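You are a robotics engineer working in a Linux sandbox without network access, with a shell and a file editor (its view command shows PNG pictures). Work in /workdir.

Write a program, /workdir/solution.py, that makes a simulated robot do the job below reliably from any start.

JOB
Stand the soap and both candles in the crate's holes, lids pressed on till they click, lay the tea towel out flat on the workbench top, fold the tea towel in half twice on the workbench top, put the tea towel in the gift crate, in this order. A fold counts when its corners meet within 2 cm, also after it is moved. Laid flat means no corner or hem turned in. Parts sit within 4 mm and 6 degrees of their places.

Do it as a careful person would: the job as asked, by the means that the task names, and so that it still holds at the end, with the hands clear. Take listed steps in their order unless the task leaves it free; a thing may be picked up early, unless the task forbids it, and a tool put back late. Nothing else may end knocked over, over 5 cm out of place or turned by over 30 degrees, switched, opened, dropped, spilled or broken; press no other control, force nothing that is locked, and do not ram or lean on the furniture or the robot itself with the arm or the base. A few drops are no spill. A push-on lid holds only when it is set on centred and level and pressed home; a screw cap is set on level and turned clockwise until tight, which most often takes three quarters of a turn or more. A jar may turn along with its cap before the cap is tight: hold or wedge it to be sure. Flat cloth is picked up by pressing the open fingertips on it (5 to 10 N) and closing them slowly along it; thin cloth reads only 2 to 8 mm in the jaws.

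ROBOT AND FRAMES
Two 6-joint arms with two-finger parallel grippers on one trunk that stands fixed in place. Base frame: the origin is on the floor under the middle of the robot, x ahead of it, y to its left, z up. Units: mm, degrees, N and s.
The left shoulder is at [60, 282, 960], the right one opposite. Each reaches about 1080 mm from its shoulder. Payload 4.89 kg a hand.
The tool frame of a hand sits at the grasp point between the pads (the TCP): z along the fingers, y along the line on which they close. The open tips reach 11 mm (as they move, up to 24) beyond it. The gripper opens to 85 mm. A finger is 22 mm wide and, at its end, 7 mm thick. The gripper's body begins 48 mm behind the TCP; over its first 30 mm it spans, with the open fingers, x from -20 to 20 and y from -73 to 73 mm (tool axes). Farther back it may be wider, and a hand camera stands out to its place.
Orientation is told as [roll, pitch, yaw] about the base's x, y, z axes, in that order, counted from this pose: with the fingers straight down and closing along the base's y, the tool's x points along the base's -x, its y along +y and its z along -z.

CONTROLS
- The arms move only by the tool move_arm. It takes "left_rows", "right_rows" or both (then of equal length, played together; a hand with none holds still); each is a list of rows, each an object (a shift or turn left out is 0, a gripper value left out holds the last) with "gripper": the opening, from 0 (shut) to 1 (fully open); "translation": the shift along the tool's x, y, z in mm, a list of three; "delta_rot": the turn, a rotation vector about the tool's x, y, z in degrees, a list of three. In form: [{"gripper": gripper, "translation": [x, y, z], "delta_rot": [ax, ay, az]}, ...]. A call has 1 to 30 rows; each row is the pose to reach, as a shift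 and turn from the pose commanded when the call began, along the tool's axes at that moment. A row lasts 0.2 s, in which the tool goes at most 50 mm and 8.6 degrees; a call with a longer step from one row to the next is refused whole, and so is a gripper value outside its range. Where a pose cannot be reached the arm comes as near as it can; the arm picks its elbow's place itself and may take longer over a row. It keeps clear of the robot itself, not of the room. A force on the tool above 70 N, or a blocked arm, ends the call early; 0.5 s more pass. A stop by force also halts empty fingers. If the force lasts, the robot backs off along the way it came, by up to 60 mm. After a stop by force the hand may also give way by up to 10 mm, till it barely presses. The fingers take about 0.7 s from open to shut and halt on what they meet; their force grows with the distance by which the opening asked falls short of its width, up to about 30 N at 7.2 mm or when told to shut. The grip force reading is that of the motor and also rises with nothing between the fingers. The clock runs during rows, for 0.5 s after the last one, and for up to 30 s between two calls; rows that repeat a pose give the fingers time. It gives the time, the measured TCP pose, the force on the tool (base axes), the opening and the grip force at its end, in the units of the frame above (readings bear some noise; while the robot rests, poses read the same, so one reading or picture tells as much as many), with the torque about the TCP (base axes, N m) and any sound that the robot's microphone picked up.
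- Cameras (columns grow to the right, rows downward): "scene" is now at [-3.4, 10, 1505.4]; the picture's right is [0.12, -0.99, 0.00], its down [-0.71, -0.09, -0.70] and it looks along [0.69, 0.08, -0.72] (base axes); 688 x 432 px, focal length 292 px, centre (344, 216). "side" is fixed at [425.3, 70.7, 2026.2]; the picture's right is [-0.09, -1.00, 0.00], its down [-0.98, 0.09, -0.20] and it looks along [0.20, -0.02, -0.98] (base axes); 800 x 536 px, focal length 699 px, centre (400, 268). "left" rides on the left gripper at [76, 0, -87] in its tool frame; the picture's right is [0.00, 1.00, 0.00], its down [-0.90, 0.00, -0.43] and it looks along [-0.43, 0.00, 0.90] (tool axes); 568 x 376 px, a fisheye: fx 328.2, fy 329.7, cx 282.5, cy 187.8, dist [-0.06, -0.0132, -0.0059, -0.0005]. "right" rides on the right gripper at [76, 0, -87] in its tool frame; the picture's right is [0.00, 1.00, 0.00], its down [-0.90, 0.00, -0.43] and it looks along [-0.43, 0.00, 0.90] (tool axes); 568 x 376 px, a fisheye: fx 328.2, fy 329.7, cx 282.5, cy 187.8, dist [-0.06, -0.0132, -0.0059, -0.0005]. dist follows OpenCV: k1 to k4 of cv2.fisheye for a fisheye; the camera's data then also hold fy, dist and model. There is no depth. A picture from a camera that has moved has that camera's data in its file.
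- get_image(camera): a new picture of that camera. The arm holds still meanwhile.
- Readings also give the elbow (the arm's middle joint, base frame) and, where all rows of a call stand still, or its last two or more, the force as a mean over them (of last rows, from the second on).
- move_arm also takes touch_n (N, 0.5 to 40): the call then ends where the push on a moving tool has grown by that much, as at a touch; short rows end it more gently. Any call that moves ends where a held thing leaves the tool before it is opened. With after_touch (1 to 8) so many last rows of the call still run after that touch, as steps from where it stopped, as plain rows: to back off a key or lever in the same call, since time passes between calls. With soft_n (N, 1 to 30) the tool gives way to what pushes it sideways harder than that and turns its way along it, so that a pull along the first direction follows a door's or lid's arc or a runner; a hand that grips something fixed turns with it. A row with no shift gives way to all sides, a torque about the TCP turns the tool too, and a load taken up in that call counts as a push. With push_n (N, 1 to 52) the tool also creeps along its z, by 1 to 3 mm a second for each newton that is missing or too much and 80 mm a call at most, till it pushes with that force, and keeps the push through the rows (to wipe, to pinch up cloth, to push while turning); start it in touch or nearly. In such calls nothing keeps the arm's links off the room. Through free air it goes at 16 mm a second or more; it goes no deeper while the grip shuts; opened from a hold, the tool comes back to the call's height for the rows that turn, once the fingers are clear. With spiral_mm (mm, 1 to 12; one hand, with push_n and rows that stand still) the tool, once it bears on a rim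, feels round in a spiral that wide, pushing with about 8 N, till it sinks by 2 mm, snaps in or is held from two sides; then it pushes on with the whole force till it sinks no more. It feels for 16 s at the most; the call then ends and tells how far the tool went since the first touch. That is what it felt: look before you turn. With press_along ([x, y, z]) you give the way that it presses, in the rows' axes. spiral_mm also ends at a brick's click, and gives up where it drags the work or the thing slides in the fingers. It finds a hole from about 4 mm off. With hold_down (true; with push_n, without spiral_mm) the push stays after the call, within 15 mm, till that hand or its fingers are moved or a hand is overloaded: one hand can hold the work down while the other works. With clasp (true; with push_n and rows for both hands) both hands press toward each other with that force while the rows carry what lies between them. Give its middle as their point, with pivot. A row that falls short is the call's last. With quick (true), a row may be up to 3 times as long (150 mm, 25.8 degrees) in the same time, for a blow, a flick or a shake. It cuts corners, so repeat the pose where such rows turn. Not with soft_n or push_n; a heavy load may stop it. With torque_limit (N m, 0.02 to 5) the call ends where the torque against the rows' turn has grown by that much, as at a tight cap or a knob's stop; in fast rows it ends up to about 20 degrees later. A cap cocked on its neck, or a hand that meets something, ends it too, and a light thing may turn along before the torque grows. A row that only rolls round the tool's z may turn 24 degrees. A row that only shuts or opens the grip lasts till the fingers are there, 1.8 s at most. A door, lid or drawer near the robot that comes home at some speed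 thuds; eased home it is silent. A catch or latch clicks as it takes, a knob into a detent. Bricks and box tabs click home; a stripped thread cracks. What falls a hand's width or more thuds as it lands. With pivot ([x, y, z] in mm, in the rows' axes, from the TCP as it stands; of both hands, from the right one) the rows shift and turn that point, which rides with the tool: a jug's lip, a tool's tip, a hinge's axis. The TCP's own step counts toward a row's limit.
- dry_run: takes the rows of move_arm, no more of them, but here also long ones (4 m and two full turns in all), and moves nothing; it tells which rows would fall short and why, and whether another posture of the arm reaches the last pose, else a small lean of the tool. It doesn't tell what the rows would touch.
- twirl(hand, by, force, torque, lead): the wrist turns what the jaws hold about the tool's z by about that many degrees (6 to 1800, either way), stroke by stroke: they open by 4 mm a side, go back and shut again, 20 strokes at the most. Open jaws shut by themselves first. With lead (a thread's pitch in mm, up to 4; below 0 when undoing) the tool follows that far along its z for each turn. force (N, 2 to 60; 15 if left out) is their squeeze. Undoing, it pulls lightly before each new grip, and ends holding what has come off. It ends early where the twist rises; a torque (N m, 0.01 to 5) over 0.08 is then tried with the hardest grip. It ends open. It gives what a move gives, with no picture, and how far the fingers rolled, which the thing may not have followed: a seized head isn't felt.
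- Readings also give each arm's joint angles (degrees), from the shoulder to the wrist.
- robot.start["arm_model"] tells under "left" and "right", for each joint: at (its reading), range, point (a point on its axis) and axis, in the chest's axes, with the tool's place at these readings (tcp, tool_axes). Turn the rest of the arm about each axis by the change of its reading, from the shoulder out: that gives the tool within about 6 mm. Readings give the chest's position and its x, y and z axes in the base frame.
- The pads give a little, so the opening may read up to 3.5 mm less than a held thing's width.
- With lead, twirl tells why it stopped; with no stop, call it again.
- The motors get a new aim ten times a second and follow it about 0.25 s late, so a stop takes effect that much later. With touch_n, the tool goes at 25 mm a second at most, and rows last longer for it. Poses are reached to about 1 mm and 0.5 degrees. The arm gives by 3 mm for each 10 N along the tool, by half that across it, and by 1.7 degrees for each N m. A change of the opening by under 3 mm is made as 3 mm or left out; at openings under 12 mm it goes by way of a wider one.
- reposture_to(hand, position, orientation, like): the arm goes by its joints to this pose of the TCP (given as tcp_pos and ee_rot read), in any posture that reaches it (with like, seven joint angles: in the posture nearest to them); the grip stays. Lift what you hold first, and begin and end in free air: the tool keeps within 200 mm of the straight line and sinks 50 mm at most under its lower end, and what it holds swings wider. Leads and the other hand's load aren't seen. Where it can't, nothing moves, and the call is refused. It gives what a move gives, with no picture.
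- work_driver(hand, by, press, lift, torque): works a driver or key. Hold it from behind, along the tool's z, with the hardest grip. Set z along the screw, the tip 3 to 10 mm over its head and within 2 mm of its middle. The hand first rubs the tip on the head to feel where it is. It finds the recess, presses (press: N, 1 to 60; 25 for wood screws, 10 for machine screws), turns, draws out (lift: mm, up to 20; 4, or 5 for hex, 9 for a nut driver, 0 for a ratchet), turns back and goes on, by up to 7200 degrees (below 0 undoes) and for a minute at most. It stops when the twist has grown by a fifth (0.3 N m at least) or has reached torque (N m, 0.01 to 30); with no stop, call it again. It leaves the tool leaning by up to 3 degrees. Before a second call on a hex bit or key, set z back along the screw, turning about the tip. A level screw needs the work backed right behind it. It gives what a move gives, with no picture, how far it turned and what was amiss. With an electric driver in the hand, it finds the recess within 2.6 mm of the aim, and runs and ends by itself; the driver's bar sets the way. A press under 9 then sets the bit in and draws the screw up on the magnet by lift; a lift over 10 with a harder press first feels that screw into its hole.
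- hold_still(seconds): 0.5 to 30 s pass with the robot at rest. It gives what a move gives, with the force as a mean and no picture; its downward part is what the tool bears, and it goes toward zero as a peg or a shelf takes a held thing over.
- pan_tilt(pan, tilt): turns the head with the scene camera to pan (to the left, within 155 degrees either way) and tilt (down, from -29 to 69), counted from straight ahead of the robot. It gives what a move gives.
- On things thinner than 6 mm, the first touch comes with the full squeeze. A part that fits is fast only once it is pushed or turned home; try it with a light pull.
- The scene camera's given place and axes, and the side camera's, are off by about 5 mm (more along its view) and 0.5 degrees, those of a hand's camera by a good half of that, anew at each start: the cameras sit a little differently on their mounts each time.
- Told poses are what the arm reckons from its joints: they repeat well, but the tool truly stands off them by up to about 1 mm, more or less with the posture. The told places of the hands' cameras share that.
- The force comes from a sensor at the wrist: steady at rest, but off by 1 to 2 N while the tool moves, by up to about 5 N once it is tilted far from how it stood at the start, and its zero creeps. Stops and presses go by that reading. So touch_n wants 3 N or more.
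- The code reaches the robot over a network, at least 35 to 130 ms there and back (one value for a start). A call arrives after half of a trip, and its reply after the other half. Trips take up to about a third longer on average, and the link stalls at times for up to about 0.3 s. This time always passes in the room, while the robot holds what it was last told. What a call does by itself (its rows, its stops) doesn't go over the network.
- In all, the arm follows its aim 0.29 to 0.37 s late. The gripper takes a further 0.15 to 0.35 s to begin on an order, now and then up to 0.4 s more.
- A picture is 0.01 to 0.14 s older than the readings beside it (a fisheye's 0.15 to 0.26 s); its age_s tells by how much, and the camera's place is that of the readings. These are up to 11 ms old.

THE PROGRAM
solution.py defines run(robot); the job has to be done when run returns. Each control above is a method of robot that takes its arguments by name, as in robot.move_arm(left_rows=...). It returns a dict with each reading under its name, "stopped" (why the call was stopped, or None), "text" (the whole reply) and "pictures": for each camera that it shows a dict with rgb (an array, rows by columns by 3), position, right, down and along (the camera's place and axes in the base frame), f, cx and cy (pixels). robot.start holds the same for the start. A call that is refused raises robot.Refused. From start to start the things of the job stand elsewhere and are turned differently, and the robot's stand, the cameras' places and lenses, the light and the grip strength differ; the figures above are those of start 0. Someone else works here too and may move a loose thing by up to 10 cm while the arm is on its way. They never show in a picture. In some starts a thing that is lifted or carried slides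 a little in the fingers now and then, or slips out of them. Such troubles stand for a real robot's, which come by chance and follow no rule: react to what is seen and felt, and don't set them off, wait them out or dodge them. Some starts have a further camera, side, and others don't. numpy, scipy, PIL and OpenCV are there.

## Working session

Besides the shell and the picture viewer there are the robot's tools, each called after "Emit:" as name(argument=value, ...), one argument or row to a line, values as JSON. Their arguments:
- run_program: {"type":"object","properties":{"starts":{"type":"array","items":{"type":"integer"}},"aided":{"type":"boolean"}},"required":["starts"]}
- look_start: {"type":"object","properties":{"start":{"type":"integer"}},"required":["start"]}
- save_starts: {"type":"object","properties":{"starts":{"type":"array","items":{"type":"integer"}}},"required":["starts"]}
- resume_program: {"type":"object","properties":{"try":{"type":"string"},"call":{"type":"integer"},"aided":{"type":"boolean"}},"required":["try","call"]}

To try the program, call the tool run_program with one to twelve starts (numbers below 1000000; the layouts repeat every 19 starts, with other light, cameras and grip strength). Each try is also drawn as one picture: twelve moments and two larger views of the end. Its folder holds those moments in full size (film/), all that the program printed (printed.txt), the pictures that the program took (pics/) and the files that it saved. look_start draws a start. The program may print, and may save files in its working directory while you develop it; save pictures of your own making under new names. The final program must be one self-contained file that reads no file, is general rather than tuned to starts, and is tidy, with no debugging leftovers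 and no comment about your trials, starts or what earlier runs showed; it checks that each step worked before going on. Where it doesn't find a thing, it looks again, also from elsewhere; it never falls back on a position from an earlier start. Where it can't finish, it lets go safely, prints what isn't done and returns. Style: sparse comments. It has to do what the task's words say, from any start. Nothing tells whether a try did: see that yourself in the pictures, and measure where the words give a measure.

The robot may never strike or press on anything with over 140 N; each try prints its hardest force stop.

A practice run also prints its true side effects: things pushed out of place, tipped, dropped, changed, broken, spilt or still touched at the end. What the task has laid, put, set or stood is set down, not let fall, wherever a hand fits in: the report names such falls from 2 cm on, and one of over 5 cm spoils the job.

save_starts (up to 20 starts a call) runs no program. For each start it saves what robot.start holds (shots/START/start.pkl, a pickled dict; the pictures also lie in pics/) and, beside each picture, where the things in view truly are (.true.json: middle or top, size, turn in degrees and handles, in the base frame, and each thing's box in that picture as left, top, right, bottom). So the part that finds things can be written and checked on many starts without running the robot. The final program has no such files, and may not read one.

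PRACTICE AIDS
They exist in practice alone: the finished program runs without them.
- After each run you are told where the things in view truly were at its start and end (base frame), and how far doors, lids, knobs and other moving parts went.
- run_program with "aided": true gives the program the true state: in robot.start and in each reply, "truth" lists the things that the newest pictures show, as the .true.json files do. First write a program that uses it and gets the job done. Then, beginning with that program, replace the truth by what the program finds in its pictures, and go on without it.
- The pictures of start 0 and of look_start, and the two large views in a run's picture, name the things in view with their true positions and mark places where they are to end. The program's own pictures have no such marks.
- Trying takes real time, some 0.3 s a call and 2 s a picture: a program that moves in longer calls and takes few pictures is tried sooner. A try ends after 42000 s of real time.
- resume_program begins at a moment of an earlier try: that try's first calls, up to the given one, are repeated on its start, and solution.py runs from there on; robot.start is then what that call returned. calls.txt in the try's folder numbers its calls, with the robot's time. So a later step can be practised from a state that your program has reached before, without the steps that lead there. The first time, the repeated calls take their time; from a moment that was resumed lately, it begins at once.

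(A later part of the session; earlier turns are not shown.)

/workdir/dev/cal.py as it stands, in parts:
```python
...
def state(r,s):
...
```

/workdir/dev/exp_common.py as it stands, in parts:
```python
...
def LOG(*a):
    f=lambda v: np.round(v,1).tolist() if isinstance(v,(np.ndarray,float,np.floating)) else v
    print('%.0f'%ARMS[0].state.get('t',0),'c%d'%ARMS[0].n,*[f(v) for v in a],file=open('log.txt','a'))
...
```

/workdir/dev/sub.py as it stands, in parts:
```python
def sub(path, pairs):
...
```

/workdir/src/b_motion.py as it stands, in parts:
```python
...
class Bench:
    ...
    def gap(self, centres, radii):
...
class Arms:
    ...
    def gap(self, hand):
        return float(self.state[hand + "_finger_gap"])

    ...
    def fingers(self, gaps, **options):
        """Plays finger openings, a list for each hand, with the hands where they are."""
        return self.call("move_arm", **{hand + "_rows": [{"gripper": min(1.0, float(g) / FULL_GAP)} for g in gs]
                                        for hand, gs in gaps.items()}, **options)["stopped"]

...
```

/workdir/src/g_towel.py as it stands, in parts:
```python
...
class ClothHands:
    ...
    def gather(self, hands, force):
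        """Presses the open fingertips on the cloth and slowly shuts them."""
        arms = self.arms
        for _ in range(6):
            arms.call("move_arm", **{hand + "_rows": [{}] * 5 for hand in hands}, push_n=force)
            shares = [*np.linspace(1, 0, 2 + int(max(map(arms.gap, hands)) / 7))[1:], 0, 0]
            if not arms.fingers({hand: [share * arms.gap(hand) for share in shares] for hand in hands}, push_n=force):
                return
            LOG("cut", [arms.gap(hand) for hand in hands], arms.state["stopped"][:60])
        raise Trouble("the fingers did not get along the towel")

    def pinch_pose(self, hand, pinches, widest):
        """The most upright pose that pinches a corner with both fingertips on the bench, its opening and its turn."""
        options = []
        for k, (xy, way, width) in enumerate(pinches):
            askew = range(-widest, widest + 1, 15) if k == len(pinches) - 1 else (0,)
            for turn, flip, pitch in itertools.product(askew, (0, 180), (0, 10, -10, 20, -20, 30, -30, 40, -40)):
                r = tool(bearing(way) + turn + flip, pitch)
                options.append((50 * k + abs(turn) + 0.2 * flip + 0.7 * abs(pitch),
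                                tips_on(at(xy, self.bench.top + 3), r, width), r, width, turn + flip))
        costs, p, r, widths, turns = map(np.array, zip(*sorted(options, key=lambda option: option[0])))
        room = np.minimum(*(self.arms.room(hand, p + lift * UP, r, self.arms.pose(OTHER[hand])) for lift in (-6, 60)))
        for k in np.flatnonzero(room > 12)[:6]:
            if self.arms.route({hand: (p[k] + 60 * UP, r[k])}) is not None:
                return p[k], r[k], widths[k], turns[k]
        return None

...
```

```bash
cd /workdir; ls -ld --time-style=full-iso runs/07[2-6]_start14[0-3] runs/072* | cut -c30-; for s in $(seq 140 151); do echo -n "$s: "; tail -1 runs/073_start$s/calls.txt; done; cat src/a_geom.py | head -40
```

```text
 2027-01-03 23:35:47.739232139 +0000 runs/072_start114
 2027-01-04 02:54:12.551734264 +0000 runs/073_start140
 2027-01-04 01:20:35.019497326 +0000 runs/073_start141
 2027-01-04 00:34:28.091380622 +0000 runs/073_start142
 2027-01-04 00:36:02.399384600 +0000 runs/073_start143
 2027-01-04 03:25:30.443813471 +0000 runs/074_start140
 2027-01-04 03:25:31.163813501 +0000 runs/074_start143
 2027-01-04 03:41:02.287852774 +0000 runs/075_start140
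 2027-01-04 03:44:02.243860365 +0000 runs/076_start140
140: 1427 3675.4 s move_arm
141: 713 1892.5 s move_arm
142: 411 1000.3 s move_arm
143: 412 1034.5 s move_arm
144: 344 845.4 s move_arm
145: 441 1102.3 s move_arm
146: 1426 3637.2 s move_arm
147: 1389 3774.1 s move_arm
148: 674 1738.6 s move_arm
149: 410 1097.4 s move_arm
150: 393 976.4 s move_arm
151: 357 905.3 s move_arm
import contextlib
import copy
import dataclasses
import itertools
import math

import cv2
import numpy as np
from scipy import ndimage, optimize
from scipy.spatial.transform import Rotation

HANDS = ("left", "right")
SIDE = {"left": 1.0, "right": -1.0}
OTHER = {"left": "right", "right": "left"}
UP = np.array([0.0, 0.0, 1.0])
FINGERS_DOWN = np.diag([-1.0, 1.0, -1.0])
FULL_GAP = 85.0
GRIP = 20.0
BENCH_TOP = 740.0
TIME_LIMIT = 3600.0
CAMERA_AT = np.array([76.0, 0.0, -87.0])
CAMERA_AXIS = np.array([-0.4307, 0.0, 0.9025])


class Trouble(Exception):
    """A step did not work."""


def unit(v):
    v = np.asarray(v, float)
    return v / max(np.linalg.norm(v), 1e-9)


def dist(a, b):
    return float(np.linalg.norm(np.asarray(a, float) - np.asarray(b, float)))


def heading(deg):
    return np.array([math.cos(math.radians(deg)), math.sin(math.radians(deg))])
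```

```bash
cd /workdir; cat src/f_cloth.py; diff -r src src_073 | head -150
```

```text
# ---------------------------------------------------------------- seeing the towel

TOWEL_LONG, TOWEL_SHORT = 478.0, 326.0
STRIPES = (17.5, 31.5)
HEART = np.array([49.0, 64.0])
FLAT, HALVED, QUARTERED, PACKED = range(4)


class Corner:
    """A point of the outline. At a true corner, hem and edge lead along the short and the long side, straight for a run."""

    def __init__(self, tip, inward, hem=None, edge=None, run=0.0):
        self.tip, self.inward, self.hem, self.edge = tip, inward, hem, edge
        self.true, self.run = hem is not None, run

    def pinches(self, top_layer):
        """The ways to pinch it, the better one first: the spot, where the cloth leads from it, and the opening."""
        along, deep, width = (33, 45, 42.0) if top_layer else (18, 38, 55.0)
        across = [(self.tip + deep * self.inward, self.inward, width)]
        return [(self.tip + along * self.edge + 31 * self.hem, self.edge, 42.0)] + across if self.true else across


class Cloth:
    """The towel as one picture shows it on the bench."""

    def __init__(self, shot, bench):
        self.extent = (bench.front - 30, bench.right - 20), (bench.back, bench.left - 180), bench.top + 1
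        view = self.view = TopView(shot, *self.extent)
        lean = (shot.origin[0] - view.x) / (shot.origin[2] - view.z)
        past_ledge = view.x + np.maximum(85 * lean, 115 * lean)
        self.seen = (view.seen & (view.x > bench.front + 5) & (view.y > bench.right + 4)
                     & (past_ledge < bench.ledge - 3) & (view.x < bench.back - 35))
        logs = view.logs(0.9)
        r, g, b = np.moveaxis(logs, -1, 0)
        self.light = logs.mean(2)
        self.mask = self.segment(g - b, r - g)
        self.found = self.mask is not None
        self.outline, self.corners = np.zeros((0, 2)), []
        if not self.found:
            return
        self.red = (r - g) - np.median((r - g)[self.mask])
        self.area = float((self.mask & self.seen).sum())
        self.points = view.place(np.argwhere(self.mask)[::7])
        self.middle = self.points.mean(0)
        contour = max(cv2.findContours(self.mask.astype(np.uint8), cv2.RETR_EXTERNAL, cv2.CHAIN_APPROX_NONE)[0],
                      key=len)[:, 0, ::-1]
        self.trace(view.place(contour))
        self.corners = self.find_corners()

    def segment(self, yellow, red):
        """The towel is less yellow than the wood, and is known by its red print or, without that, as the palest patch."""
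        if self.seen.sum() < 3000:
            return None
        lit = opened(self.seen & (self.light > np.median(self.light[self.seen]) - 0.9), 1)
        smooth = cv2.medianBlur(yellow, 5)
        ink = cv2.morphologyEx(np.where(lit, red - yellow, np.float32(9)), cv2.MORPH_TOPHAT, disc(12))
        printed = opened(~grown(~lit, 2) & (ink > 0.2), 1)
        if self.view.shot.hand is None:
            printed |= opened(lit & (smooth < np.percentile(smooth[lit], 8)), 4)
        elif printed.sum() < 600:
            patches = cv2.dilate(np.where(lit, smooth, np.float32(9)), disc(10))
            if patches.min() < np.percentile(smooth[lit], 75) - 0.2:
                printed = grown(patches < patches.min() + 0.04, 6)
        if printed.sum() < 100:
            return None
        beside = lit & grown(printed, 4)
        tan = smooth - local_mean(smooth, beside, 40)
        pale = opened(lit & (tan < 0.025), 2)
        seeds = 1 * ndimage.binary_propagation(pale & beside, mask=pale) + 2 * opened(lit & (tan > 0.17), 1)
        relief = np.where(lit, 60 + 400 * tan.clip(-0.1, 0.4), 255).astype(np.uint8)
        mask = lit & (cv2.watershed(np.dstack([relief] * 3), np.where(lit, seeds, 3).astype(np.int32)) == 1)
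        for _ in range(2):
            core, wood = opened(mask, 3), lit & ~grown(opened(mask, 2), 4)
            if not core.any() or not wood.any():
                return None
            mask = lit & (yellow < 0.5 * (local_mean(yellow, core, 20) + local_mean(yellow, wood, 14)))
        mask = opened(closed(mask | printed, 2), 1)
        labels, _ = ndimage.label(mask | closed(opened(mask, 3), 24) & ~self.seen)
        mask = ndimage.binary_fill_holes(labels == np.argmax(np.bincount(labels[printed])))
        return mask if 1500 < mask.sum() < 1.25 * TOWEL_LONG * TOWEL_SHORT else None

    def trace(self, contour):
        """Keeps the outline with a point every millimetre, and which of it is really seen."""
        smooth = ndimage.gaussian_filter1d(contour, 1.0, axis=0, mode="wrap")
        loop = np.vstack([smooth, smooth[:1]])
        run = np.concatenate([[0], np.cumsum(np.linalg.norm(np.diff(loop, axis=0), axis=1))])
        self.outline = np.column_stack([np.interp(np.arange(0, run[-1], 1.0), run, loop[:, k]) for k in (0, 1)])
        self.real = self.view.sample(grown(~self.seen, 2), self.outline) < 0.5

    def hems_on_right(self):
        """Whether the print, which runs along the hems, lies mostly in its right half."""
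        ink = self.mask & (self.red > 0.5 * self.red[self.mask].max())
        return self.view.place(np.argwhere(ink).mean(0))[1] < self.middle[1]

    def covers(self, xy):
        return self.view.sample(self.mask, xy) > 0.5

    def along(self, i, first, last):
        return (i + np.arange(first, last, 1 if last > first else -1)) % len(self.outline)

    def straight_run(self, i, way):
        """How far the outline goes on from its point i without a kink or bend."""
        path = self.outline[self.along(i, way * 6, way * min(640, len(self.outline) // 2))]
        if len(path) < 40:
            return 0.0
        steps = path[24:] - path[:-24]
        course = np.unwrap(np.arctan2(steps[:, 1], steps[:, 0]))
        kink = np.concatenate([np.zeros(min(16, len(course))), abs(course[16:] - course[:-16])])
        bad = (abs(course - np.median(course[:40])) > 0.5) | (kink > 0.33)
        return dist(self.outline[i], path[(np.argmax(bad) if bad.any() else len(course) - 1) + 16])

    def stripe_score(self, tip, hem, edge):
        across = normal(hem) * np.sign(normal(hem) @ edge)
        offsets = np.arange(0, 46.0)
        skew = edge / max(edge @ across, 0.5)
        grid = tip + offsets[:, None, None] * skew + np.arange(5, 26.0, 2)[None, :, None] * hem
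        profile = self.view.sample(np.where(self.mask, self.red, 0), grid).mean(1)
        best = 0.0
        for shift in np.arange(-4, 4.1, 1.0):
            for scale in (0.85, 1.0, 1.12):
                first, second, between, rim = np.interp(
                    shift + scale * np.array([*STRIPES, np.mean(STRIPES), 8.0]), offsets, profile)
                best = max(best, min(first, second) - max(between, rim))
        return best

    def find_corners(self):
        p = self.outline
        if len(p) < 150:
            return []
        a, b = np.roll(p, 20, 0) - p, np.roll(p, -20, 0) - p
        angle = np.degrees(abs(np.arctan2(a[:, 0] * b[:, 1] - a[:, 1] * b[:, 0], (a * b).sum(1))))
        angle[~self.covers(p + 0.3 * (a + b))] = 180
        corners = []
        for i in np.flatnonzero((angle < 125) & (angle == ndimage.minimum_filter1d(angle, 41, mode="wrap"))):
            if not self.real[self.along(i, -26, 26)].all():
                continue
            sides = []
            for way in (1, -1):
                run = self.straight_run(i, way)
                middle, d = fit_line(p[self.along(i, way * 6, way * int(np.clip(run - 15, 28, 60)))])
                sides.append((middle, d * np.sign(d @ (middle - p[i])), run))
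            (m1, d1, run1), (m2, d2, run2) = sides
            corner = Corner(p[i], unit(d1 + d2))
            if abs(d1 @ d2) < 0.45 and dist(crossing(m1, d1, m2, d2), p[i]) < 8:
                tip = crossing(m1, d1, m2, d2)
                one, two = self.stripe_score(tip, d1, d2), self.stripe_score(tip, d2, d1)
                if max(one, two) > 0.08:
                    corner = Corner(tip, unit(d1 + d2), *((d1, d2) if one > two else (d2, d1)), min(run1, run2, 120))
            corners.append(corner)
        return corners

    def end_toward(self, way, within=15):
        """The corner, or else the point of the outline, that lies farthest in a direction."""
        tip = self.outline[np.argmax(np.where(self.real, self.outline @ way, -1e9))]
        return self.corner_near(tip, within)

    def corner_near(self, xy, within):
        """The nearest true corner, or else the nearest point of the outline."""
        near = [c for c in self.corners if c.true and dist(c.tip, xy) < within]
        tip = self.outline[np.argmin(np.linalg.norm(self.outline - xy, axis=1))]
        return min(near, key=lambda c: dist(c.tip, xy), default=self.rim_at(tip))

    def rim_at(self, tip):
        return Corner(tip, unit((self.points[np.linalg.norm(self.points - tip, axis=1) < 55] - tip).sum(0)))

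    def edges_in(self, shot):
        """For the points of the outline that a later picture shows, whether there is still an edge, low or high."""
        out = normal((np.roll(self.outline, 5, 0) - np.roll(self.outline, -5, 0)).T).T
        out *= 1 if self.covers(self.outline - out).mean() > 0.5 else -1
        pairs = np.array([self.outline - out, self.outline + out])
        edge, shown = False, self.real & (pairs[1, :, 0] > self.view.low[0] + 33)
        for height in (0, 14):
            view = TopView(shot, *self.extent[:2], self.view.z + height)
            logs = view.logs(1.5)
            lit = view.seen & (logs[..., 1] > np.median(logs[..., 1][view.seen]) - 0.9)
            inside, outside = view.sample(logs[..., 1] - logs[..., 2], pairs)
            edge, shown = edge | (outside > inside + 0.07), shown & (view.sample(lit, pairs) > 0.99).all(0)
        return edge[shown]

    def creased(self, slack):
        """Whether a dark line runs across it, as along a flap that has fallen back."""
        light = ndimage.gaussian_filter1d(self.view.logs(1.0)[..., 0], 2.5, axis=1)
        dark = cv2.morphologyEx(light, cv2.MORPH_BLACKHAT, np.ones((11, 1), np.uint8))
        plain = ~(grown(self.red > 0.1, 7) | grown(~(self.mask & self.seen), 14))
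        lines = (dark * plain).max(0)[plain.sum(0) > 60]
        LOG("creased", 1000 * np.percentile(lines, 60) if len(lines) else None)
        return len(lines) > 0 and np.percentile(lines, 60) > 0.02 + 0.01 * slack

    def reaches_back(self, x, y, width):
        """Whether its back edge runs level and beyond x, wherever it is seen over that width about y."""
        rows = abs(self.view.x[:, 0] - x - 7) < 45
        clear = self.seen & (self.light > np.median(self.light[self.mask]) - 1.0)
        beyond = self.mask[rows][:, clear[rows].all(0) & (abs(self.view.y[0] - y) < width / 2)].sum(0) - 38
        LOG("open", len(beyond), np.percentile(beyond, [3, 97]) if len(beyond) else 0)
        return len(beyond) > 150 and max(0, np.percentile(beyond, 97) - 35) <= np.percentile(beyond, 3)

    def tips(self, y):
        """Where it reaches farthest to the front, on either side of y."""
        rim = self.outline[self.real]
        return {hand: rim[np.argmin(rim[:, 0] + 1000 * (SIDE[hand] * (rim[:, 1] - y) < 50))] for hand in HANDS}

    def upper_tip(self, tips):
        """Of two overlapping halves, the upper one's edge runs on past their notch as a faint dark line."""
        right, left = tips["right"], tips["left"]
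        rim = self.outline[(self.outline[:, 1] >= right[1]) & (self.outline[:, 1] <= left[1])
                           & (self.outline[:, 0] < max(right[0], left[0]) + 120)]
        notch = max(rim, key=lambda p: (p - right) @ normal(right - left), default=right)
        dark = cv2.morphologyEx(self.view.logs(1.0)[..., 0], cv2.MORPH_BLACKHAT, disc(5)).clip(0, 0.06)
        dark[grown(self.red > 0.1, 2) | grown(~(self.mask & self.seen), 4)] = 0

        def score(tip):
            ways = [heading(bearing(notch - tip) + turn) for turn in range(-14, 15, 2)]
            lines = [notch + off * normal(way) + np.arange(10, 150, 2)[:, None] * way for way in ways for off in range(-8, 9, 2)]
            return self.view.sample(dark, lines).mean(1).max() - 1e-4 * tip[0]

        return max(HANDS, key=lambda hand: score(tips[hand]))


class Frame:
    """The four straight sides that fit a cloth's outline; corners run front right, back right, back left, front left."""

    # Limits for each stage, with the hems on the right.
    SIZES = (((317, 339), (469, 491)) * 2, ((324, 338), (235, 248)) * 2, ((157, 179), (230, 251)) * 2,
             ((157, 179), (230, 251), (148, 179), (230, 251)))
    BLUNT = (7.5, (9, 9, 15, 15), (9, 9, 13, 13), (9, 9, 13, 13))
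    HEART_OFF = {HALVED: 12.5, QUARTERED: 13, PACKED: 17.5}

    def __init__(self, cloth):
        self.cloth = cloth
        seen = cloth.outline[cloth.real if cloth.real.sum() > 100 else slice(None)]
        corners = cv2.boxPoints(cv2.minAreaRect(cloth.outline.astype(np.float32))).astype(float)
        corners = np.array(sorted(corners, key=lambda c: bearing(c - corners.mean(0))))
        for reach in (22, 9, 4):
            lines = []
            for a, b in zip(corners, np.roll(corners, -1, 0)):
                way = unit(b - a)
                near = seen[(abs((seen - a) @ normal(way)) < reach) & (abs((seen - (a + b) / 2) @ way) < dist(a, b) / 2 - 12)]
                lines.append(fit_line(near) if len(near) > 0.3 * dist(a, b) + 2 else (a, way))
            corners = np.array([crossing(*lines[k - 1], *lines[k]) for k in range(4)])
        self.corners = corners
        self.sides = np.linalg.norm(np.roll(corners, -1, 0) - corners, axis=1)
        self.skew = abs(dist(corners[0], corners[2]) - dist(corners[1], corners[3]))
        polygon = corners.astype(np.float32)
        self.stray = max(abs(cv2.pointPolygonTest(polygon, (float(x), float(y)), True)) for x, y in seen[::2])
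        self.blunt = np.array([np.linalg.norm(seen - corner, axis=1).min() for corner in corners])

    def middle(self, side):
        """The middle of the right, back, left or front side."""
        return (self.corners[side] + self.corners[(side + 1) % 4]) / 2

    def yaw(self):
        """Which way it runs from right to left, going by its sides."""
        return bearing(self.middle(1) - self.middle(3)) + 90

    def fits(self, stage, slack, turn=0):
        least, most = np.roll(self.SIZES[stage], turn, 0).T
        return (least - slack < self.sides).all() and (self.sides < most + slack).all()

    def chamfer(self, k):
        """How far a corner falls short of the point that the outline runs toward on either side of it."""
        cloth = self.cloth
        i = np.argmin(np.linalg.norm(cloth.outline - self.corners[k], axis=1))
        before, after = (fit_line(cloth.outline[cloth.along(i, 14 * way, 50 * way)]) for way in (1, -1))
        return np.linalg.norm(cloth.outline - crossing(*before, *after), axis=1).min()

    def ears(self, strict=True):
        """Which corners are turned in, if it is otherwise about flat; strict with the one that the folds will hide."""
        if not self.fits(FLAT, 70) or self.blunt.max() > 60:
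            return set()
        return {k for k, (blunt, chamfer) in enumerate(zip(self.blunt, map(self.chamfer, range(4))))
                if blunt > self.BLUNT[FLAT] or chamfer > 6.4 or strict and k == 2 and blunt + chamfer > 9.5}

    def hearts(self):
        """For each corner, how far the heart that is printed by it lies from its place."""
        cloth = self.cloth
        ink = cv2.GaussianBlur(cloth.red * cloth.mask, (0, 0), 7)
        shifts = np.mgrid[-24:25, -15:16].reshape(2, -1).T
        offsets = []
        for k, corner in enumerate(self.corners):
            axes = np.array([unit(self.corners[other] - corner) for other in (k ^ 1, 3 - k)])
            strength = cloth.view.sample(ink, corner + (HEART + shifts) @ axes)
            offsets.append(np.linalg.norm(shifts[strength.argmax()]) if strength.max() > 0.4 * ink.max() else np.inf)
        return np.sort(offsets)

    def patch(self, along_hem, along_edge):
        """A grid of points by the front left corner, where all four corners of the packed towel lie."""
        hem, edge = (unit(self.corners[k] - self.corners[3]) for k in (2, 0))
        return self.corners[3] + np.arange(*along_hem)[:, None, None] * hem + np.arange(*along_edge)[:, None] * edge

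    def shadow(self):
        """How dark it is between the layers there."""
        cloth = self.cloth
        dark = cv2.morphologyEx(cloth.view.logs(1.3)[..., 0], cv2.MORPH_BLACKHAT, disc(6))
        dark[grown(cloth.red > 0.1, 3) | grown(~cloth.mask, 3)] = 0
        return np.sort(cloth.view.sample(dark, self.patch((8, 50), (2, 16))), None)[-12:].mean()

    def level(self, other):
        """How high the top layer lies there, by the parallax to another picture."""
        view = self.cloth.view
        points = np.insert(self.patch((-6, 22, 0.5), (-6, 42, 0.5)), 2, view.z, 2)
        rise = (view.shot.origin - points) / (view.shot.origin[2] - view.z)

        def blue(shot, height):
            uv = shot.pixels(points + height * rise).astype(np.float32)
            return np.log(cv2.remap(shot.rgb, uv, None, cv2.INTER_LINEAR)[..., 2].ravel() + 6.0)

        return view.z + max(range(-9, 25), key=lambda height: np.corrcoef(blue(view.shot, 0), blue(other, height))[0, 1])

    def shows(self, stage, slack=0.0):
        """Whether this is the towel at that stage, with no hem or corner turned in or standing out."""
        LOG("frame", self.corners[0] - [self.cloth.view.low[0] + 30, self.cloth.view.low[1] + 20], self.sides, "skew", self.skew, "stray", self.stray, "blunt", self.blunt, "hearts", self.hearts())
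        turn = 0 if self.cloth.hems_on_right() else 2
        neat = (self.stray < 7.5 and not self.ears(strict=False) if stage == FLAT
                else self.stray < 11 + slack and self.hearts()[1] < self.HEART_OFF[stage] + slack)
        return (neat and self.fits(stage, slack, turn) and self.skew < 19 + 2.5 * slack
                and (np.roll(self.blunt, turn) - slack < self.BLUNT[stage]).all())


def hanging_end(shot, bench, grip):
    """The lowest point of the towel that hangs from a grip, seen against the wardrobe and the bench."""
    x, z = np.meshgrid(grip[0] + np.arange(-140, 140, 2.0), np.arange(bench.top + 6, grip[2] - 150, 2.0))
    points = np.dstack([x, np.full_like(x, grip[1]), z])
    uv = shot.pixels(points).astype(np.float32)
    ray = points - shot.origin
    reach = np.minimum((bench.right - 25 - grip[1]) / ray[..., 1], (bench.top - z) / np.minimum(ray[..., 2], -1e-6))
    behind = x + reach * ray[..., 0]
    seen = ((cv2.remap(shot.clear().astype(np.uint8), uv, None, cv2.INTER_NEAREST) > 0)
            & (behind > bench.front) & (behind < bench.ledge))
    _, g, b = np.moveaxis(np.log(cv2.blur(cv2.remap(shot.rgb, uv, None, cv2.INTER_LINEAR), (3, 3)) + 6.0), -1, 0)
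    if seen.sum() < 3000:
        return None
    white, wood = np.percentile((g - b)[seen], [1.5, 70])
    labels, count = ndimage.label(opened(seen & (g - b < white + 0.45 * (wood - white)), 1))
    if not count or wood - white < 0.12:
        return None
    towel = points[labels == 1 + np.argmax(np.bincount(labels.ravel())[1:])]
    return towel[np.argmin(towel[:, 2])]


diff -r src/b_motion.py src_073/b_motion.py
110,113d109
<     def push(self, hand):
<         """The force read along the fingers; in free air, the sensor's error at that tilt."""
<         return float(-self.force(hand) @ self.rot(hand)[:, 2])
< 
diff -r src/f_cloth.py src_073/f_cloth.py
285,308d284
<     def patch(self, along_hem, along_edge):
<         """A grid of points by the front left corner, where all four corners of the packed towel lie."""
<         hem, edge = (unit(self.corners[k] - self.corners[3]) for k in (2, 0))
<         return self.corners[3] + np.arange(*along_hem)[:, None, None] * hem + np.arange(*along_edge)[:, None] * edge
< 
<     def shadow(self):
<         """How dark it is between the layers there."""
<         cloth = self.cloth
<         dark = cv2.morphologyEx(cloth.view.logs(1.3)[..., 0], cv2.MORPH_BLACKHAT, disc(6))
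<         dark[grown(cloth.red > 0.1, 3) | grown(~cloth.mask, 3)] = 0
<         return np.sort(cloth.view.sample(dark, self.patch((8, 50), (2, 16))), None)[-12:].mean()
< 
<     def level(self, other):
<         """How high the top layer lies there, by the parallax to another picture."""
<         view = self.cloth.view
<         points = np.insert(self.patch((-6, 22, 0.5), (-6, 42, 0.5)), 2, view.z, 2)
<         rise = (view.shot.origin - points) / (view.shot.origin[2] - view.z)
< 
<         def blue(shot, height):
<             uv = shot.pixels(points + height * rise).astype(np.float32)
<             return np.log(cv2.remap(shot.rgb, uv, None, cv2.INTER_LINEAR)[..., 2].ravel() + 6.0)
< 
<         return view.z + max(range(-9, 25), key=lambda height: np.corrcoef(blue(view.shot, 0), blue(other, height))[0, 1])
< 
diff -r src/g_towel.py src_073/g_towel.py
95d94
<             tare = arms.push(hand)
97c96
<             self.gather([hand], max(force + tare, 2.0))
---
>             self.gather([hand], force)
127,129c126
<         arms.travel(above, settle=3)
<         LOG("tare", *map(arms.push, strokes))
<         force += max(0.0, *map(arms.push, strokes))
---
>         arms.travel(above, settle=2)
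143c140
<         for force in (5, 6, 8, 10):
---
>         for _ in range(3):
155c152
<             self.wipe(strokes, force)
---
>             self.wipe(strokes)
diff -r src/h_fold.py src_073/h_fold.py
250,253c250,251
<         down = self.approach(move, frame.cloth)[0]
<         tare = sum(map(self.arms.push, HANDS)) / 2
<         self.arms.move(down, step=15)
<         self.gather(HANDS, 10 + tare)
---
>         self.arms.move(self.approach(move, frame.cloth)[0], step=15)
>         self.gather(HANDS, 10)
330,339c328
<         """Whether it lies folded within the compartment; a corner that is tucked in props up the layers over it."""
<         frame = Frame(cloth)
<         LOG("shadow", 1000 * frame.shadow())
<         if (not frame.shows(PACKED, self.slack) or frame.shadow() > 0.05 + 0.02 * self.slack
<                 or self.packer.crate.compartment().beside(cloth.outline).max() > 8):
<             return False
<         other = self.arms.look("left", at(frame.corners[3], Crate.FLOOR), 360, gap=0.0)
<         LOG("level", other and (frame.level(other), (other.origin - cloth.view.shot.origin).round().tolist()))
<         return (other is None or dist(other.origin[:2], cloth.view.shot.origin[:2]) < 45
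<                 or frame.level(other) < Crate.FLOOR + 14.5 + self.slack)
---
>         return Frame(cloth).shows(PACKED, self.slack) and self.packer.crate.compartment().beside(cloth.outline).max() < 8
```

```bash
cd /workdir/dev; export PYTHONPATH=.:$PYTHONPATH; cat > ed.py <<'EOF'
from sub import sub
sub('/workdir/src/g_towel.py',[("""            if not arms.fingers({hand: [share * arms.gap(hand) for share in shares] for hand in hands}, push_n=force):
                return
""","""            if not arms.fingers({hand: [share * arms.gap(hand) for share in shares] for hand in hands}, push_n=force):
                return self.tighten(hands, force)
"""),
("""    def pinch_pose(self, hand, pinches, widest):
""","""    def tighten(self, hands, force):
        \"\"\"Shuts the fingers again, under less and less of a push, while any have halted short of a squeeze.\"\"\"
        arms = self.arms
        for push in (force, min(force, 4.0), 1.0):
            LOG("tighten", push, [(arms.gap(hand), arms.state[hand + "_grip_force"]) for hand in hands])
            if all(arms.gap(hand) < 1.0 or arms.state[hand + "_grip_force"] > 14 for hand in hands):
                break
            arms.fingers({hand: [0.0] * 4 for hand in hands}, push_n=push)

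    def pinch_pose(self, hand, pinches, widest):
""")])
EOF
python3 ed.py; cd ..; grep -n "grip_force" src/*.py; grep -h "grip" runs/0[5-7]*/printed.txt | head -5; grep -rn "def undone\|def packed\|self.filled" src/e_parts.py | head; ls /tmp/e*.py; cat /tmp/e1.py 2>/dev/null | head -30
```

```text
src/e_parts.py:254:        if 15 < arms.gap(hand) < 75 and arms.state[hand + "_grip_force"] > 12:
src/g_towel.py:57:            LOG("tighten", push, [(arms.gap(hand), arms.state[hand + "_grip_force"]) for hand in hands])
src/g_towel.py:58:            if all(arms.gap(hand) < 1.0 or arms.state[hand + "_grip_force"] > 14 for hand in hands):
right_grip_force: 6.0
28:        self.filled = {"soap": [False], "candle": [False, False], "lid": [False, False]}
89:    def packed(self):
90:        return [self.seated(kind, k) for kind, seats in self.filled.items() for k, full in enumerate(seats) if full]
96:            covered = kind == "candle" and self.filled[kind][k] and (self.seated("lid", k).showing(shot) or 0) > 0.3
97:            share = 1.0 if covered or kind == "candle" and self.filled["lid"][k] else self.seated(kind, k).showing(shot)
99:                self.filled[kind][k] = share > (0.4 if self.filled[kind][k] else 0.93)
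101:        self.clicked = [clicked and on for clicked, on in zip(self.clicked, self.filled["lid"])]
118:            self.shots.append(self.without_packed(shot, *self.filled))
123:                       for kind, seats in self.filled.items()]
131:        for kind, seats in self.filled.items():
/tmp/e.py
/tmp/e1.py
/tmp/e2.py
/tmp/e3.py
/tmp/e4.py
/tmp/e5.py
/tmp/e6.py
/tmp/ear.py
def run(robot):
    a=setup(robot); B=a.bench; H=ClothHands(a,None)
    push=lambda h: round(float(-a.force(h)@a.rot(h)[:,2]),1)
    st={'left':(np.array([B.front+210,B.right+560]),np.array([B.front+322,B.right+564])),'right':(np.array([B.front+200,B.right+130]),np.array([B.front+322,B.right+126]))}
    above,start,end,away=H.touch_poses(st)
    up=lambda s:{h:(p+25*UP,r,g) for h,(p,r,g) in s.items()}
    out=[[push(h) for h in HANDS]]
    a.travel(up(above),settle=2); out.append([push(h) for h in HANDS])
    a.call('hold_still',seconds=0.6); out.append([push(h) for h in HANDS])
    print('tilt',[round(angle_between(a.rot(h),stood_up(a.rot(h)))) for h in HANDS],'push',out,a.force('right').round(1).tolist())
```

```bash
cd /workdir; cat src/e_parts.py
```

```text
# ---------------------------------------------------------------- the soap, the candles and their lids

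def finger_spheres(p, r, gap):
    return np.array([[*(p + r @ [x, side * (gap / 2 + radius), tip_reach(gap) - back]), radius]
                     for side in (-1, 1) for x in (-7, 0, 7) for back, radius in ((4, 4), (14, 6), (30, 9))])


class Grasp:
    """A way to hold a part, from where it stands to its seat."""

    def __init__(self, part, start, end, width):
        self.start, self.end, self.width = start, end, width
        self.inset = 5.0 if part.kind == "lid" else 9.0
        self.opening = min(FULL_GAP, width + 20)

    def pose(self, xy, top, r):
        return at(xy, top - self.inset) - (tip_reach(self.width) - self.inset) * r[:, 2], r


class Packer:
    """Finds the crate, and stands the parts in it."""

    HAND = "left"

    def __init__(self, arms):
        self.arms = arms
        self.crate, self.parts, self.shots, self.turning_spot = None, [], [], None
        self.filled = {"soap": [False], "candle": [False, False], "lid": [False, False]}
        self.clicked = [False, False]

    def park(self, hand):
        bench = self.arms.bench
        y = min(bench.right + 900, 600) if hand == "left" else min(bench.right + 190, -260)
        self.arms.travel({hand: ([bench.front - 70, y, bench.top + 320], tool())})

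    def find_room(self):
        arms = self.arms
        for pan, tilt in ((None, None), (8, 48), (-10, 55), (25, 55), (8, 38)):
            if pan is not None:
                arms.call("pan_tilt", pan=pan, tilt=tilt)
            shot = arms.shot("scene")
            arms.bench = find_bench(shot)
            self.crate = arms.bench and find_crate(shot, arms.bench)
            if self.crate:
                break
        else:
            raise Trouble("the workbench and the crate were not found")
        self.calibrate()
        bench = arms.bench
        for ahead, aside in ((90, 130), (60, 190), (130, 100)):
            shot = arms.look("right", [bench.front + ahead, bench.right + aside, bench.top], 330)
            exact = shot and find_bench(shot, bench)
            if exact:
                arms.bench = exact
                break
        self.turning_spot = np.array([bench.front + 180, self.crate.xy[1]])
        self.park("right")

    def calibrate(self):
        arms = self.arms
        for turn in (0, 25, -25):
            self.park("left")
            shots = [arms.look("right", at(self.crate.xy, Crate.INSERT), 340, 60 + turn / 2)]
            self.park("right")
            for yaw in (-100, 100, 0):
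                shots.append(arms.look("left", at(self.crate.xy, Crate.INSERT), 320, yaw + turn, 15))
            shots = [shot for shot in shots if shot]
            self.crate = find_crate(shots[-1], arms.bench) or self.crate
            found = calibrate(shots, self.crate)
            if found:
                arms.mounts, self.crate = found
                return
        raise Trouble("the cameras could not be made to agree on the crate")

    def see_crate(self, shot):
        crate = copy.copy(self.crate)
        if crate.snap(shot) < 150:
            crate = find_crate(shot, self.arms.bench, self.crate.yaw + np.arange(-40, 41, 2))
            if crate is None or crate.snap(shot) < 110:
                return False
        self.crate = crate
        return True

    def seated(self, kind, k):
        """The part as it stands in its place."""
        seat = self.crate.slot() if kind == "soap" else self.crate.holes()[k]
        return Part(kind, seat.xy, seat.yaw, Part.SEATS[kind])

    def packed(self):
        return [self.seated(kind, k) for kind, seats in self.filled.items() for k, full in enumerate(seats) if full]

    def check_seats(self, shot):
        """Notes which seats are filled; gives those that the picture tells of."""
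        told = set()
        for kind, k in (("soap", 0), ("lid", 0), ("lid", 1), ("candle", 0), ("candle", 1)):
            covered = kind == "candle" and self.filled[kind][k] and (self.seated("lid", k).showing(shot) or 0) > 0.3
            share = 1.0 if covered or kind == "candle" and self.filled["lid"][k] else self.seated(kind, k).showing(shot)
            if share is not None:
                self.filled[kind][k] = share > (0.4 if self.filled[kind][k] else 0.93)
                told.add((kind, k))
        self.clicked = [clicked and on for clicked, on in zip(self.clicked, self.filled["lid"])]
        return told

    def without_packed(self, shot, *kinds):
        for part in self.packed():
            if part.kind in kinds:
                shot.hide(part.hull(Crate.INSERT))
        return shot

    def survey(self):
        """Looks at the crate, from several sides if need be, till every part is accounted for."""
        arms, self.parts, self.shots, told = self.arms, [], [], set()
        for yaw, away in ((0, 320), (-80, 330), (80, 330), (0, 420), (-130, 400), (130, 400)):
            shot = arms.look(self.HAND, at(self.crate.xy, Crate.INSERT), away, yaw)
            if shot is None or not self.see_crate(shot):
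                continue
            told |= self.check_seats(shot)
            self.shots.append(self.without_packed(shot, *self.filled))
            self.parts += [new for new in find_parts(shot, arms.bench, self.crate)
                           if all(old.kind != new.kind or dist(old.xy, new.xy) > 15 for old in self.parts)]
            arms.bench.loose = self.crate.walls() + self.packed() + self.parts
            missing = [seats.count(False) - sum(part.kind == kind for part in self.parts)
                       for kind, seats in self.filled.items()]
            LOG("survey", missing, len(told))
            if not any(missing) and (self.parts or len(told) == 5):
                return
            if min(missing) < 0:
                self.parts = []

    def next_move(self, doubtful):
        for kind, seats in self.filled.items():
            moves = [(part, k) for part in self.parts if part.kind == kind for k, full in enumerate(seats)
                     if not full and (kind != "lid" or self.filled["candle"][k])]
            if moves and kind not in doubtful:
                return min(moves, key=lambda move: dist(move[0].xy, self.seated(kind, move[1]).xy))
        return None

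    def undone(self):
        return ([f"a {kind} is not in its place" for kind, seats in self.filled.items() if not all(seats)]
                or ["a lid has not clicked"] * (not all(self.clicked)))

    def pack(self):
        """Puts in the parts that stand ready; then it sees to those that gave trouble or lie about."""
        pressed, doubtful = [0, 0], set()
        for _ in range(26):
            self.survey()
            move = self.next_move(doubtful)
            slack = [k for k in (0, 1) if self.filled["lid"][k] and not self.clicked[k] and pressed[k] < 5]
            missing = [kind for kind, seats in self.filled.items() if not all(seats)]
            try:
                if move:
                    doubtful.add(move[0].kind)
                    self.transfer(*move)
                    doubtful.remove(move[0].kind)
                elif slack:
                    k = slack[0]
                    pressed[k] += 1
                    if pressed[k] % 2:
                        self.press_lid(k)
                    else:
                        self.filled["lid"][k] = False
                        self.arms.bench.loose = self.crate.walls() + self.packed()
                        self.stand_up("lid", [at(self.crate.holes()[k].xy, self.seated("lid", k).top)])
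                elif missing:
                    doubtful.discard(missing[0])
                    self.stand_up(missing[0], self.spots_of(missing[0]))
                else:
                    return
            except Trouble:
                self.let_go()

    def spots_of(self, kind):
        """Where the last pictures show the colour of a kind of part, in and about the crate."""
        spots = []
        for shot in self.shots:
            for pixels in patches(shot, kind):
                spot = shot.on_level(pixels.mean(0), Crate.INSERT)
                if self.crate.beside(spot) < 120 and spot[0] < self.arms.bench.ledge and all(dist(spot, s) > 40 for s in spots):
                    spots.append(spot)
        return sorted(spots, key=self.crate.beside)[:3]

    def find_fallen(self, kind, spots):
        """Of the parts at these spots the one that leans most."""
        found = []
        for spot in spots:
            shots = [self.arms.look(self.HAND, spot, 260, side=side) for side in ((0, -0.6, 1), (-0.7, 0, 1), (0, 0.6, 1))]
            with contextlib.suppress(Trouble):
                found.append(Fallen(kind, spot, [self.without_packed(shot, kind) for shot in shots if shot], self.crate))
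                LOG("fallen", kind, found[-1].middle, 10 * found[-1].axes[:, 2], found[-1].miss)
        if not found:
            raise Trouble(f"the {kind} was not found")
        return min(found, key=lambda fallen: fallen.axes[2, 2])

    def righting(self, fallen, soap):
        """A slanted grip across a fallen part, and the same hand with the part stood up on the compartment's floor."""
        def fit(p, r, gap):
            balls = finger_spheres(p, r, gap)
            fingers = min((solid.gap(balls[:, :3]) - balls[:, 3]).min() for solid in (*solids, *floors))
            return fingers > 0.5 and min(arms.clearance({self.HAND: (p - back * r[:, 2], r)}) for back in (0, 60)) > 3

        arms, up, room = self.arms, fallen.axes[:, 2], self.crate.compartment()
        solids = arms.bench.loose
        floors = [self.crate.box((0, 0), (153, 152), Crate.FLOOR), self.crate.box((0, 0), (999, 999), BENCH_TOP)]
        lean = math.degrees(math.acos(np.clip(up[2], -1, 1)))
        hinge = unit(np.cross(up, UP))
        lines = fallen.axes.T[:2] if soap else [turned(up, turn) @ hinge for turn in range(0, 180, 30)]
        grips = []
        for line, way, slant, deep in itertools.product(lines, (1, -1), range(-60, 61, 10), (10, 6, 2)):
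            width, z = np.ptp(fallen.shape @ fallen.axes.T @ line), turned(line, slant) @ unit(line * line[2] - UP)
            r = np.column_stack([np.cross(way * line, z), way * line, z])
            p = fallen.middle + (deep - tip_reach(width)) * z
            if abs(line[2]) < 0.6 and fit(p, r, min(FULL_GAP, width + 16)):
                grips.append((p, r, width, 10 - deep))
        spots = [room.place(local) for local in itertools.product((0, -70, 70), (0, -40, 40))]
        spots = [xy for xy in spots if min(solid.beside(xy) for solid in solids) > 55]
        for by in (min(lean, 120), min(lean, 90), lean / 2, 0):
            tip = turned(hinge, by)
            height = Crate.FLOOR - (fallen.shape @ (tip @ fallen.axes)[2]).min()
            for p, r, width, _ in sorted(grips, key=lambda grip: max(grip[1][2, 2], (tip @ grip[1])[2, 2]) + grip[3] / 50)[:24]:
                for yaw, xy in itertools.product(sorted(range(-150, 181, 30), key=abs), spots):
                    turn = turned(UP, yaw) @ tip
                    end = at(xy, height) + turn @ (p - fallen.middle), turn @ r
                    if fit(*end, min(FULL_GAP, width + 12)) and self.swing_over((p, r), end):
                        return (p, r), end, width
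        raise Trouble("there is no room to stand a part up")

    def swing_over(self, start, end):
        """Waypoints from one low pose to another, if they are clear."""
        way = [{self.HAND: (at(p, z), r)} for (p, r), z in ((start, Crate.RIM + 85), (end, Crate.RIM + 85), (end, end[0][2] + 12))]
        return way if min(map(self.arms.clearance, self.arms.plan(way, start={self.HAND: start}))) > 3 else None

    def stand_up(self, kind, spots):
        arms, hand = self.arms, self.HAND
        fallen = self.find_fallen(kind, spots)
        same = [part for part in self.parts if part.kind == kind and dist(part.xy, fallen.middle[:2]) < 30]
        if same and fallen.axes[2, 2] > 0.98:
            return
        arms.bench.loose = [solid for solid in arms.bench.loose if solid not in same]
        (p, r), end, width = self.righting(fallen, kind == "soap")
        LOG("right", width, 10 * r[:, 2], 10 * end[1][:, 2], end[0])
        arms.travel({hand: (p - 60 * r[:, 2], r, min(FULL_GAP, width + 16))}, settle=3)
        if arms.move({hand: (p, r)}, step=5, touch_n=6) and dist(arms.pos(hand), p) > 4:
            raise Trouble(f"something is in the way of the {kind}")
        arms.fingers({hand: [max(0.0, width - 12)] * 3})
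        if abs(arms.gap(hand) - width) > 9 or arms.move(*self.swing_over((p, r), end), step=18, swing=6, settle=3):
            raise Trouble(f"the {kind} was missed")
        arms.lower(hand, 16, 6, 2.5)
        LOG("down", arms.gap(hand), arms.pos(hand) - end[0], arms.force(hand))
        arms.fingers({hand: [arms.gap(hand) + 14] * 2})
        arms.move({hand: (arms.pos(hand) - 60 * end[1][:, 2], end[1])}, step=15)

    def let_go(self):
        arms, hand = self.arms, self.HAND
        if 15 < arms.gap(hand) < 75 and arms.state[hand + "_grip_force"] > 12:
            arms.lower(hand, arms.pos(hand)[2] - BENCH_TOP - 24, 5)
            arms.fingers({hand: [arms.gap(hand) + 14] * 2})
        arms.rise(hand, max(10.0, BENCH_TOP + 125 - arms.pos(hand)[2]))

    def room_for(self, p, r, gap, without):
        """Clearance of the arm, and of the fingers, with the hand low over the crate."""
        arm = min(self.arms.clearance({self.HAND: (p + lift * UP, r)}) for lift in (0, 25, 55))
        balls = finger_spheres(p, r, gap)
        return arm, min((solid.gap(balls[:, :3]) - balls[:, 3]).min()
                        for solid in self.arms.bench.loose if solid not in without)

    def choose_grasp(self, part, seat):
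        if part.kind == "soap":
            turns = [wrap(seat.yaw - part.yaw, 180) + half for half in (0, 180)]
            options = [(part.yaw + quarter, turn, 70.0 if quarter % 180 else 25.0)
                       for quarter in (0, 90, 180, 270) for turn in turns]
        else:
            options = [(yaw, turn, 2 * part.radius) for yaw in range(-165, 181, 15)
                       for turn in (0, -30, 30, -60, 60, -90, 90)]
        without = [solid for solid in self.arms.bench.loose if min(dist(solid.xy, p.xy) for p in (part, seat)) < 5
                   and isinstance(solid, Part)]
        best = (np.inf, None)
        for pitch in (0, 10, 20, 30):
            for yaw, turn, width in options:
                cost = pitch + 0.05 * abs(wrap(yaw)) + 0.1 * abs(turn) + 12 * (width == 70)
                if cost >= best[0]:
                    continue
                grasp = Grasp(part, tool(yaw, pitch), tool(yaw + turn, pitch), width)
                arm, fingers = np.min([
                    self.room_for(*grasp.pose(part.xy, part.top, grasp.start), grasp.opening, without),
                    self.room_for(*grasp.pose(seat.xy, seat.top, grasp.end), width + 12, without)], axis=0)
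                cost += 3 * max(0, 12 - arm) + 4 * max(0, 6 - fingers)
                if arm > 3 and fingers > 1.5 and cost < best[0]:
                    best = (cost, grasp)
        if best[1] is None:
            raise Trouble(f"there is no room to take the {part.kind}")
        return best[1]

    def pick(self, part, grasp):
        arms, hand = self.arms, self.HAND
        p, r = grasp.pose(part.xy, part.top, grasp.start)
        arms.travel({hand: (p + 55 * UP, r, grasp.opening)}, settle=3)
        seen = copy.copy(part)
        if seen.snap(arms.shot(hand), (5, 3, 2)) < 0.3 or dist(seen.xy, part.xy) > 5:
            raise Trouble(f"the {part.kind} is not where it was")
        part.xy = (part.xy + seen.xy) / 2
        p, r = grasp.pose(part.xy, part.top, grasp.start)
        if arms.move({hand: (p + 30 * UP, r)}, {hand: (p, r)}, step=5, touch_n=6):
            raise Trouble(f"something is in the way of the {part.kind}")
        arms.fingers({hand: [max(0.0, grasp.width - 12)] * 3})
        if abs(arms.gap(hand) - grasp.width) > 4:
            arms.fingers({hand: [grasp.opening] * 2})
            raise Trouble(f"the {part.kind} was missed")

    def carry(self, part, grasp, goal, r, stop):
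        """Takes the held part low over everything on its way, to stop that far above where it is to stand."""
        arms, hand = self.arms, self.HAND
        p0, r0 = arms.pose(hand)
        p1 = grasp.pose(goal.xy, goal.top, r)[0]
        way = np.linspace(p0[:2], p1[:2], 30)
        reach = part.radius + np.linalg.norm(part.half) + 12
        clear = max([Crate.INSERT] + [solid.top for solid in arms.bench.loose if solid is not part
                                      and solid.beside(way).min() < reach]) + 12
        z = max(p1[2] + max(stop, clear - (goal.top - goal.height)), p0[2])
        arms.move({hand: (at(p0, z), r0)}, {hand: (at(p1, z), r)}, {hand: (p1 + stop * UP, r)},
                  step=18, swing=6, settle=3)
        if abs(arms.gap(hand) - grasp.width) > 4:
            raise Trouble(f"the {part.kind} slipped out")

    def transfer(self, part, k):
        arms, hand, lid = self.arms, self.HAND, part.kind == "lid"
        depth = 7.0 if lid else Crate.INSERT - Crate.FLOOR
        grasp = self.choose_grasp(part, self.seated(part.kind, k))
        self.pick(part, grasp)
        home, yaw, clicks = self.crate.local(part.xy), self.crate.yaw, arms.clicks
        for _ in range(2):
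            r = turned(UP, self.crate.yaw - yaw) @ grasp.end
            self.carry(part, grasp, self.seated(part.kind, k), r, depth + 10)
            aim = self.aim(part, grasp, k, depth + 10)
            if aim is not None:
                break
            arms.rise(hand, 90)
            arms.call("hold_still", seconds=0.5)
            self.see_crate(arms.shot(hand))
        if aim is None or not self.insert(*grasp.pose(aim, self.seated(part.kind, k).top, r), depth):
            back = copy.copy(part)
            back.xy = self.crate.place(home) if self.crate.beside(self.crate.place(home)) < 0 else part.xy
            self.carry(part, grasp, back, turned(UP, self.crate.yaw - yaw) @ grasp.start, 16)
            raise Trouble(f"the {part.kind} did not go in")
        arms.fingers({hand: [grasp.width + 12] * 2})
        arms.rise(hand, 40)
        self.filled[part.kind][k] = True
        arms.bench.loose = self.crate.walls() + self.packed() + [p for p in self.parts if p is not part]
        if lid:
            self.clicked[k] = arms.clicks > clicks
            self.press_lid(k)

    def aim(self, part, grasp, k, above):
        """The seat's middle after a look from right above it, or None if the crate is not where it was."""
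        shot, seat = self.arms.shot(self.HAND), self.seated(part.kind, k)
        held = Part(part.kind, seat.xy, seat.yaw, Part.SEATS[part.kind] + above)
        for solid in (held, *self.packed(), *[p for p in self.parts if p is not part]):
            shot.hide(solid.hull())
        crate = copy.copy(self.crate)
        agreeing = crate.snap(shot, (3, 2))
        seen = crate.place(self.crate.local(seat.xy))
        LOG("aim", part.kind, agreeing, seen - seat.xy, crate.yaw - self.crate.yaw)
        if agreeing < 22:
            return None
        return (seat.xy + seen) / 2 if agreeing > 45 else seat.xy

    def insert(self, p, r, depth):
        arms, hand = self.arms, self.HAND

        def short():
            return arms.pos(hand)[2] - p[2]

        arms.move({hand: (p + (depth + 5) * UP, r)}, {hand: (p - 4 * UP, r)}, step=2.5, touch_n=5)
        LOG("touch", short())
        if short() > 1.5:
            arms.press(hand, 9)
            LOG("press", short())
        if 3 < short() < depth - 6:
            arms.press(hand, 14, 8, soft_n=3)
            LOG("soft", short())
        if max(3, depth - 6) < short() < depth + 9:
            arms.press(hand, 11, 3, spiral_mm=3.5)
            LOG("spiral", short())
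        return short() < max(5, depth - 8)

    def press_lid(self, k):
        arms, hand = self.arms, self.HAND
        now = bearing(arms.rot(hand)[:2, 1]) - 90
        for pitch, yaw in ((pitch, yaw) for pitch in (0, 10, 20, 30) for yaw in (now, 0, -30, 30, -60, 60)):
            r = tool(yaw, pitch)
            p = tips_on(at(self.crate.holes()[k].xy, self.seated("lid", k).top), r, 0.0)
            if min(arms.clearance({hand: (p + lift * UP, r)}) for lift in (-3, 25)) > 6:
                break
        else:
            raise Trouble("there is no room to press a lid")
        arms.travel({hand: (p + 22 * UP, r, 0.0)}, settle=3)
        clicks = arms.clicks
        if not arms.lower(hand, 27, 5):
            raise Trouble("no lid was felt on the candle")
        LOG("lid top", arms.pos(hand)[2] - p[2])
        for force in (26, 40, 52):
            arms.press(hand, force, 9)
            LOG("lid", force, arms.pos(hand)[2] - p[2], arms.state.get("heard"))
            if self.clicked[k] or arms.clicks > clicks:
                self.clicked[k] = True
                break
        arms.rise(hand, 40)

    def look_at_crate(self):
        for yaw, away in ((0, 330), (-60, 400), (60, 400)):
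            shot = self.arms.look(self.HAND, at(self.crate.xy, Crate.INSERT), away, yaw)
            if shot is not None and self.see_crate(shot):
                self.arms.bench.loose = self.crate.walls() + self.packed()
                return shot
        raise Trouble("the crate was not seen")

    def left_limit(self):
        """How far to the left of the crate the bench is bare."""
        bench, start = self.arms.bench, self.crate.rim()[0][:, 1].max() + 10
        shot = self.arms.look(self.HAND, [bench.front + 180, min(start + 60, bench.left - 230), bench.top], 360, 0, gap=0)
        if shot is None or start > bench.left - 60:
            return start
        view = TopView(shot, (bench.front + 15, start), (bench.front + 350, bench.left - 20), bench.top + 10, 2.0)
        r, g, b = np.moveaxis(view.logs(3.0), -1, 0)
        red, yellow = (v - np.median(v[:, :15][view.seen[:, :15]]) for v in (r - g, g - b))
        taken = opened(view.seen & (abs(red - 0.75 * yellow) > 0.13), 3)
        return view.y[taken].min() if taken.any() else bench.left - 60

    def make_room(self, width):
        """Slides the crate aside till that much of the bench is free to the right of it, and sets it square."""
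        bench, crate = self.arms.bench, self.crate
        yaw = -90.0 if abs(wrap(crate.yaw + 90)) < 105 else 90.0
        if abs(wrap(crate.yaw - yaw)) < 10 and crate.rim()[0][:, 1].min() > bench.right + width - 15:
            return
        limit = self.left_limit() - 18
        y = min(limit - 153, max(crate.xy[1], bench.right + width + 153))
        self.turning_spot = np.array([bench.front + 180, min(y, limit - 218)])
        LOG("room", limit - bench.right, y - crate.xy[1], wrap(yaw - crate.yaw))
        self.slide_crate(Crate((min(crate.xy[0], bench.front + 200), y), yaw), 14)

    def slide_crate(self, goal, within):
        arms, hand = self.arms, self.HAND
        for _ in range(4):
            self.look_at_crate()
            crate, turn = self.crate, wrap(goal.yaw - self.crate.yaw)
            LOG("slide", goal.xy - crate.xy, turn)
            if dist(crate.xy, goal.xy) + 2.5 * abs(turn) < within:
                return
            pivot = self.turning_spot if abs(turn) > 20 else min(crate.xy, goal.xy, key=lambda xy: xy[1])
            turns = np.linspace(0, turn, 2 + int(abs(turn) / 12))
            stages = [crate, *(Crate(pivot, crate.yaw + by) for by in turns), Crate(goal.xy, crate.yaw + turn)]
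            arms.bench.loose = []
            holds = []
            for spot, along in (((150, -20), 90), ((-150, -20), 90), ((0, -149), 0), ((90, -149), 0), ((-90, -149), 0),
                                ((150, -100), 90), ((-150, -100), 90)):
                for flip in (0, 180):
                    path = [{hand: (at(c.place(spot), BENCH_TOP + 38), tool(c.yaw + along + flip))} for c in stages]
                    room = min(map(arms.clearance, path[:1] + arms.plan(path[1:], start=path[0])))
                    lever = abs(normal(unit(goal.xy - crate.xy)) @ (crate.place(spot) - crate.xy))
                    if room > 10 and abs(arms.swing_and_spin(hand, *path[0][hand], *path[-1][hand])[1]) < 130:
                        holds.append((lever + 0.2 * abs(wrap(crate.yaw + along + flip)), len(holds), path))
            if not holds:
                raise Trouble("the crate cannot be taken hold of")
            path = min(holds)[2]
            p, r = path[0][hand]
            arms.travel({hand: (p + 60 * UP, r, 30.0)})
            if not arms.move({hand: (p + 24 * UP, r)}, path[0], step=5, touch_n=6):
                arms.fingers({hand: [0.0] * 3})
                if 2.5 < arms.gap(hand) < 10:
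                    arms.move(*path[1:], step=8, swing=2.5, settle=2)
                    yaw = crate.yaw + wrap(bearing(arms.rot(hand)[:, 1]) - bearing(r[:, 1]))
                    self.crate = Crate(Crate(arms.pos(hand)[:2], yaw).place(-crate.local(p)), yaw)
                    LOG("slid", arms.force(hand), arms.gap(hand))
                arms.fingers({hand: [26.0] * 2})
            arms.rise(hand, 70)
        self.look_at_crate()
```

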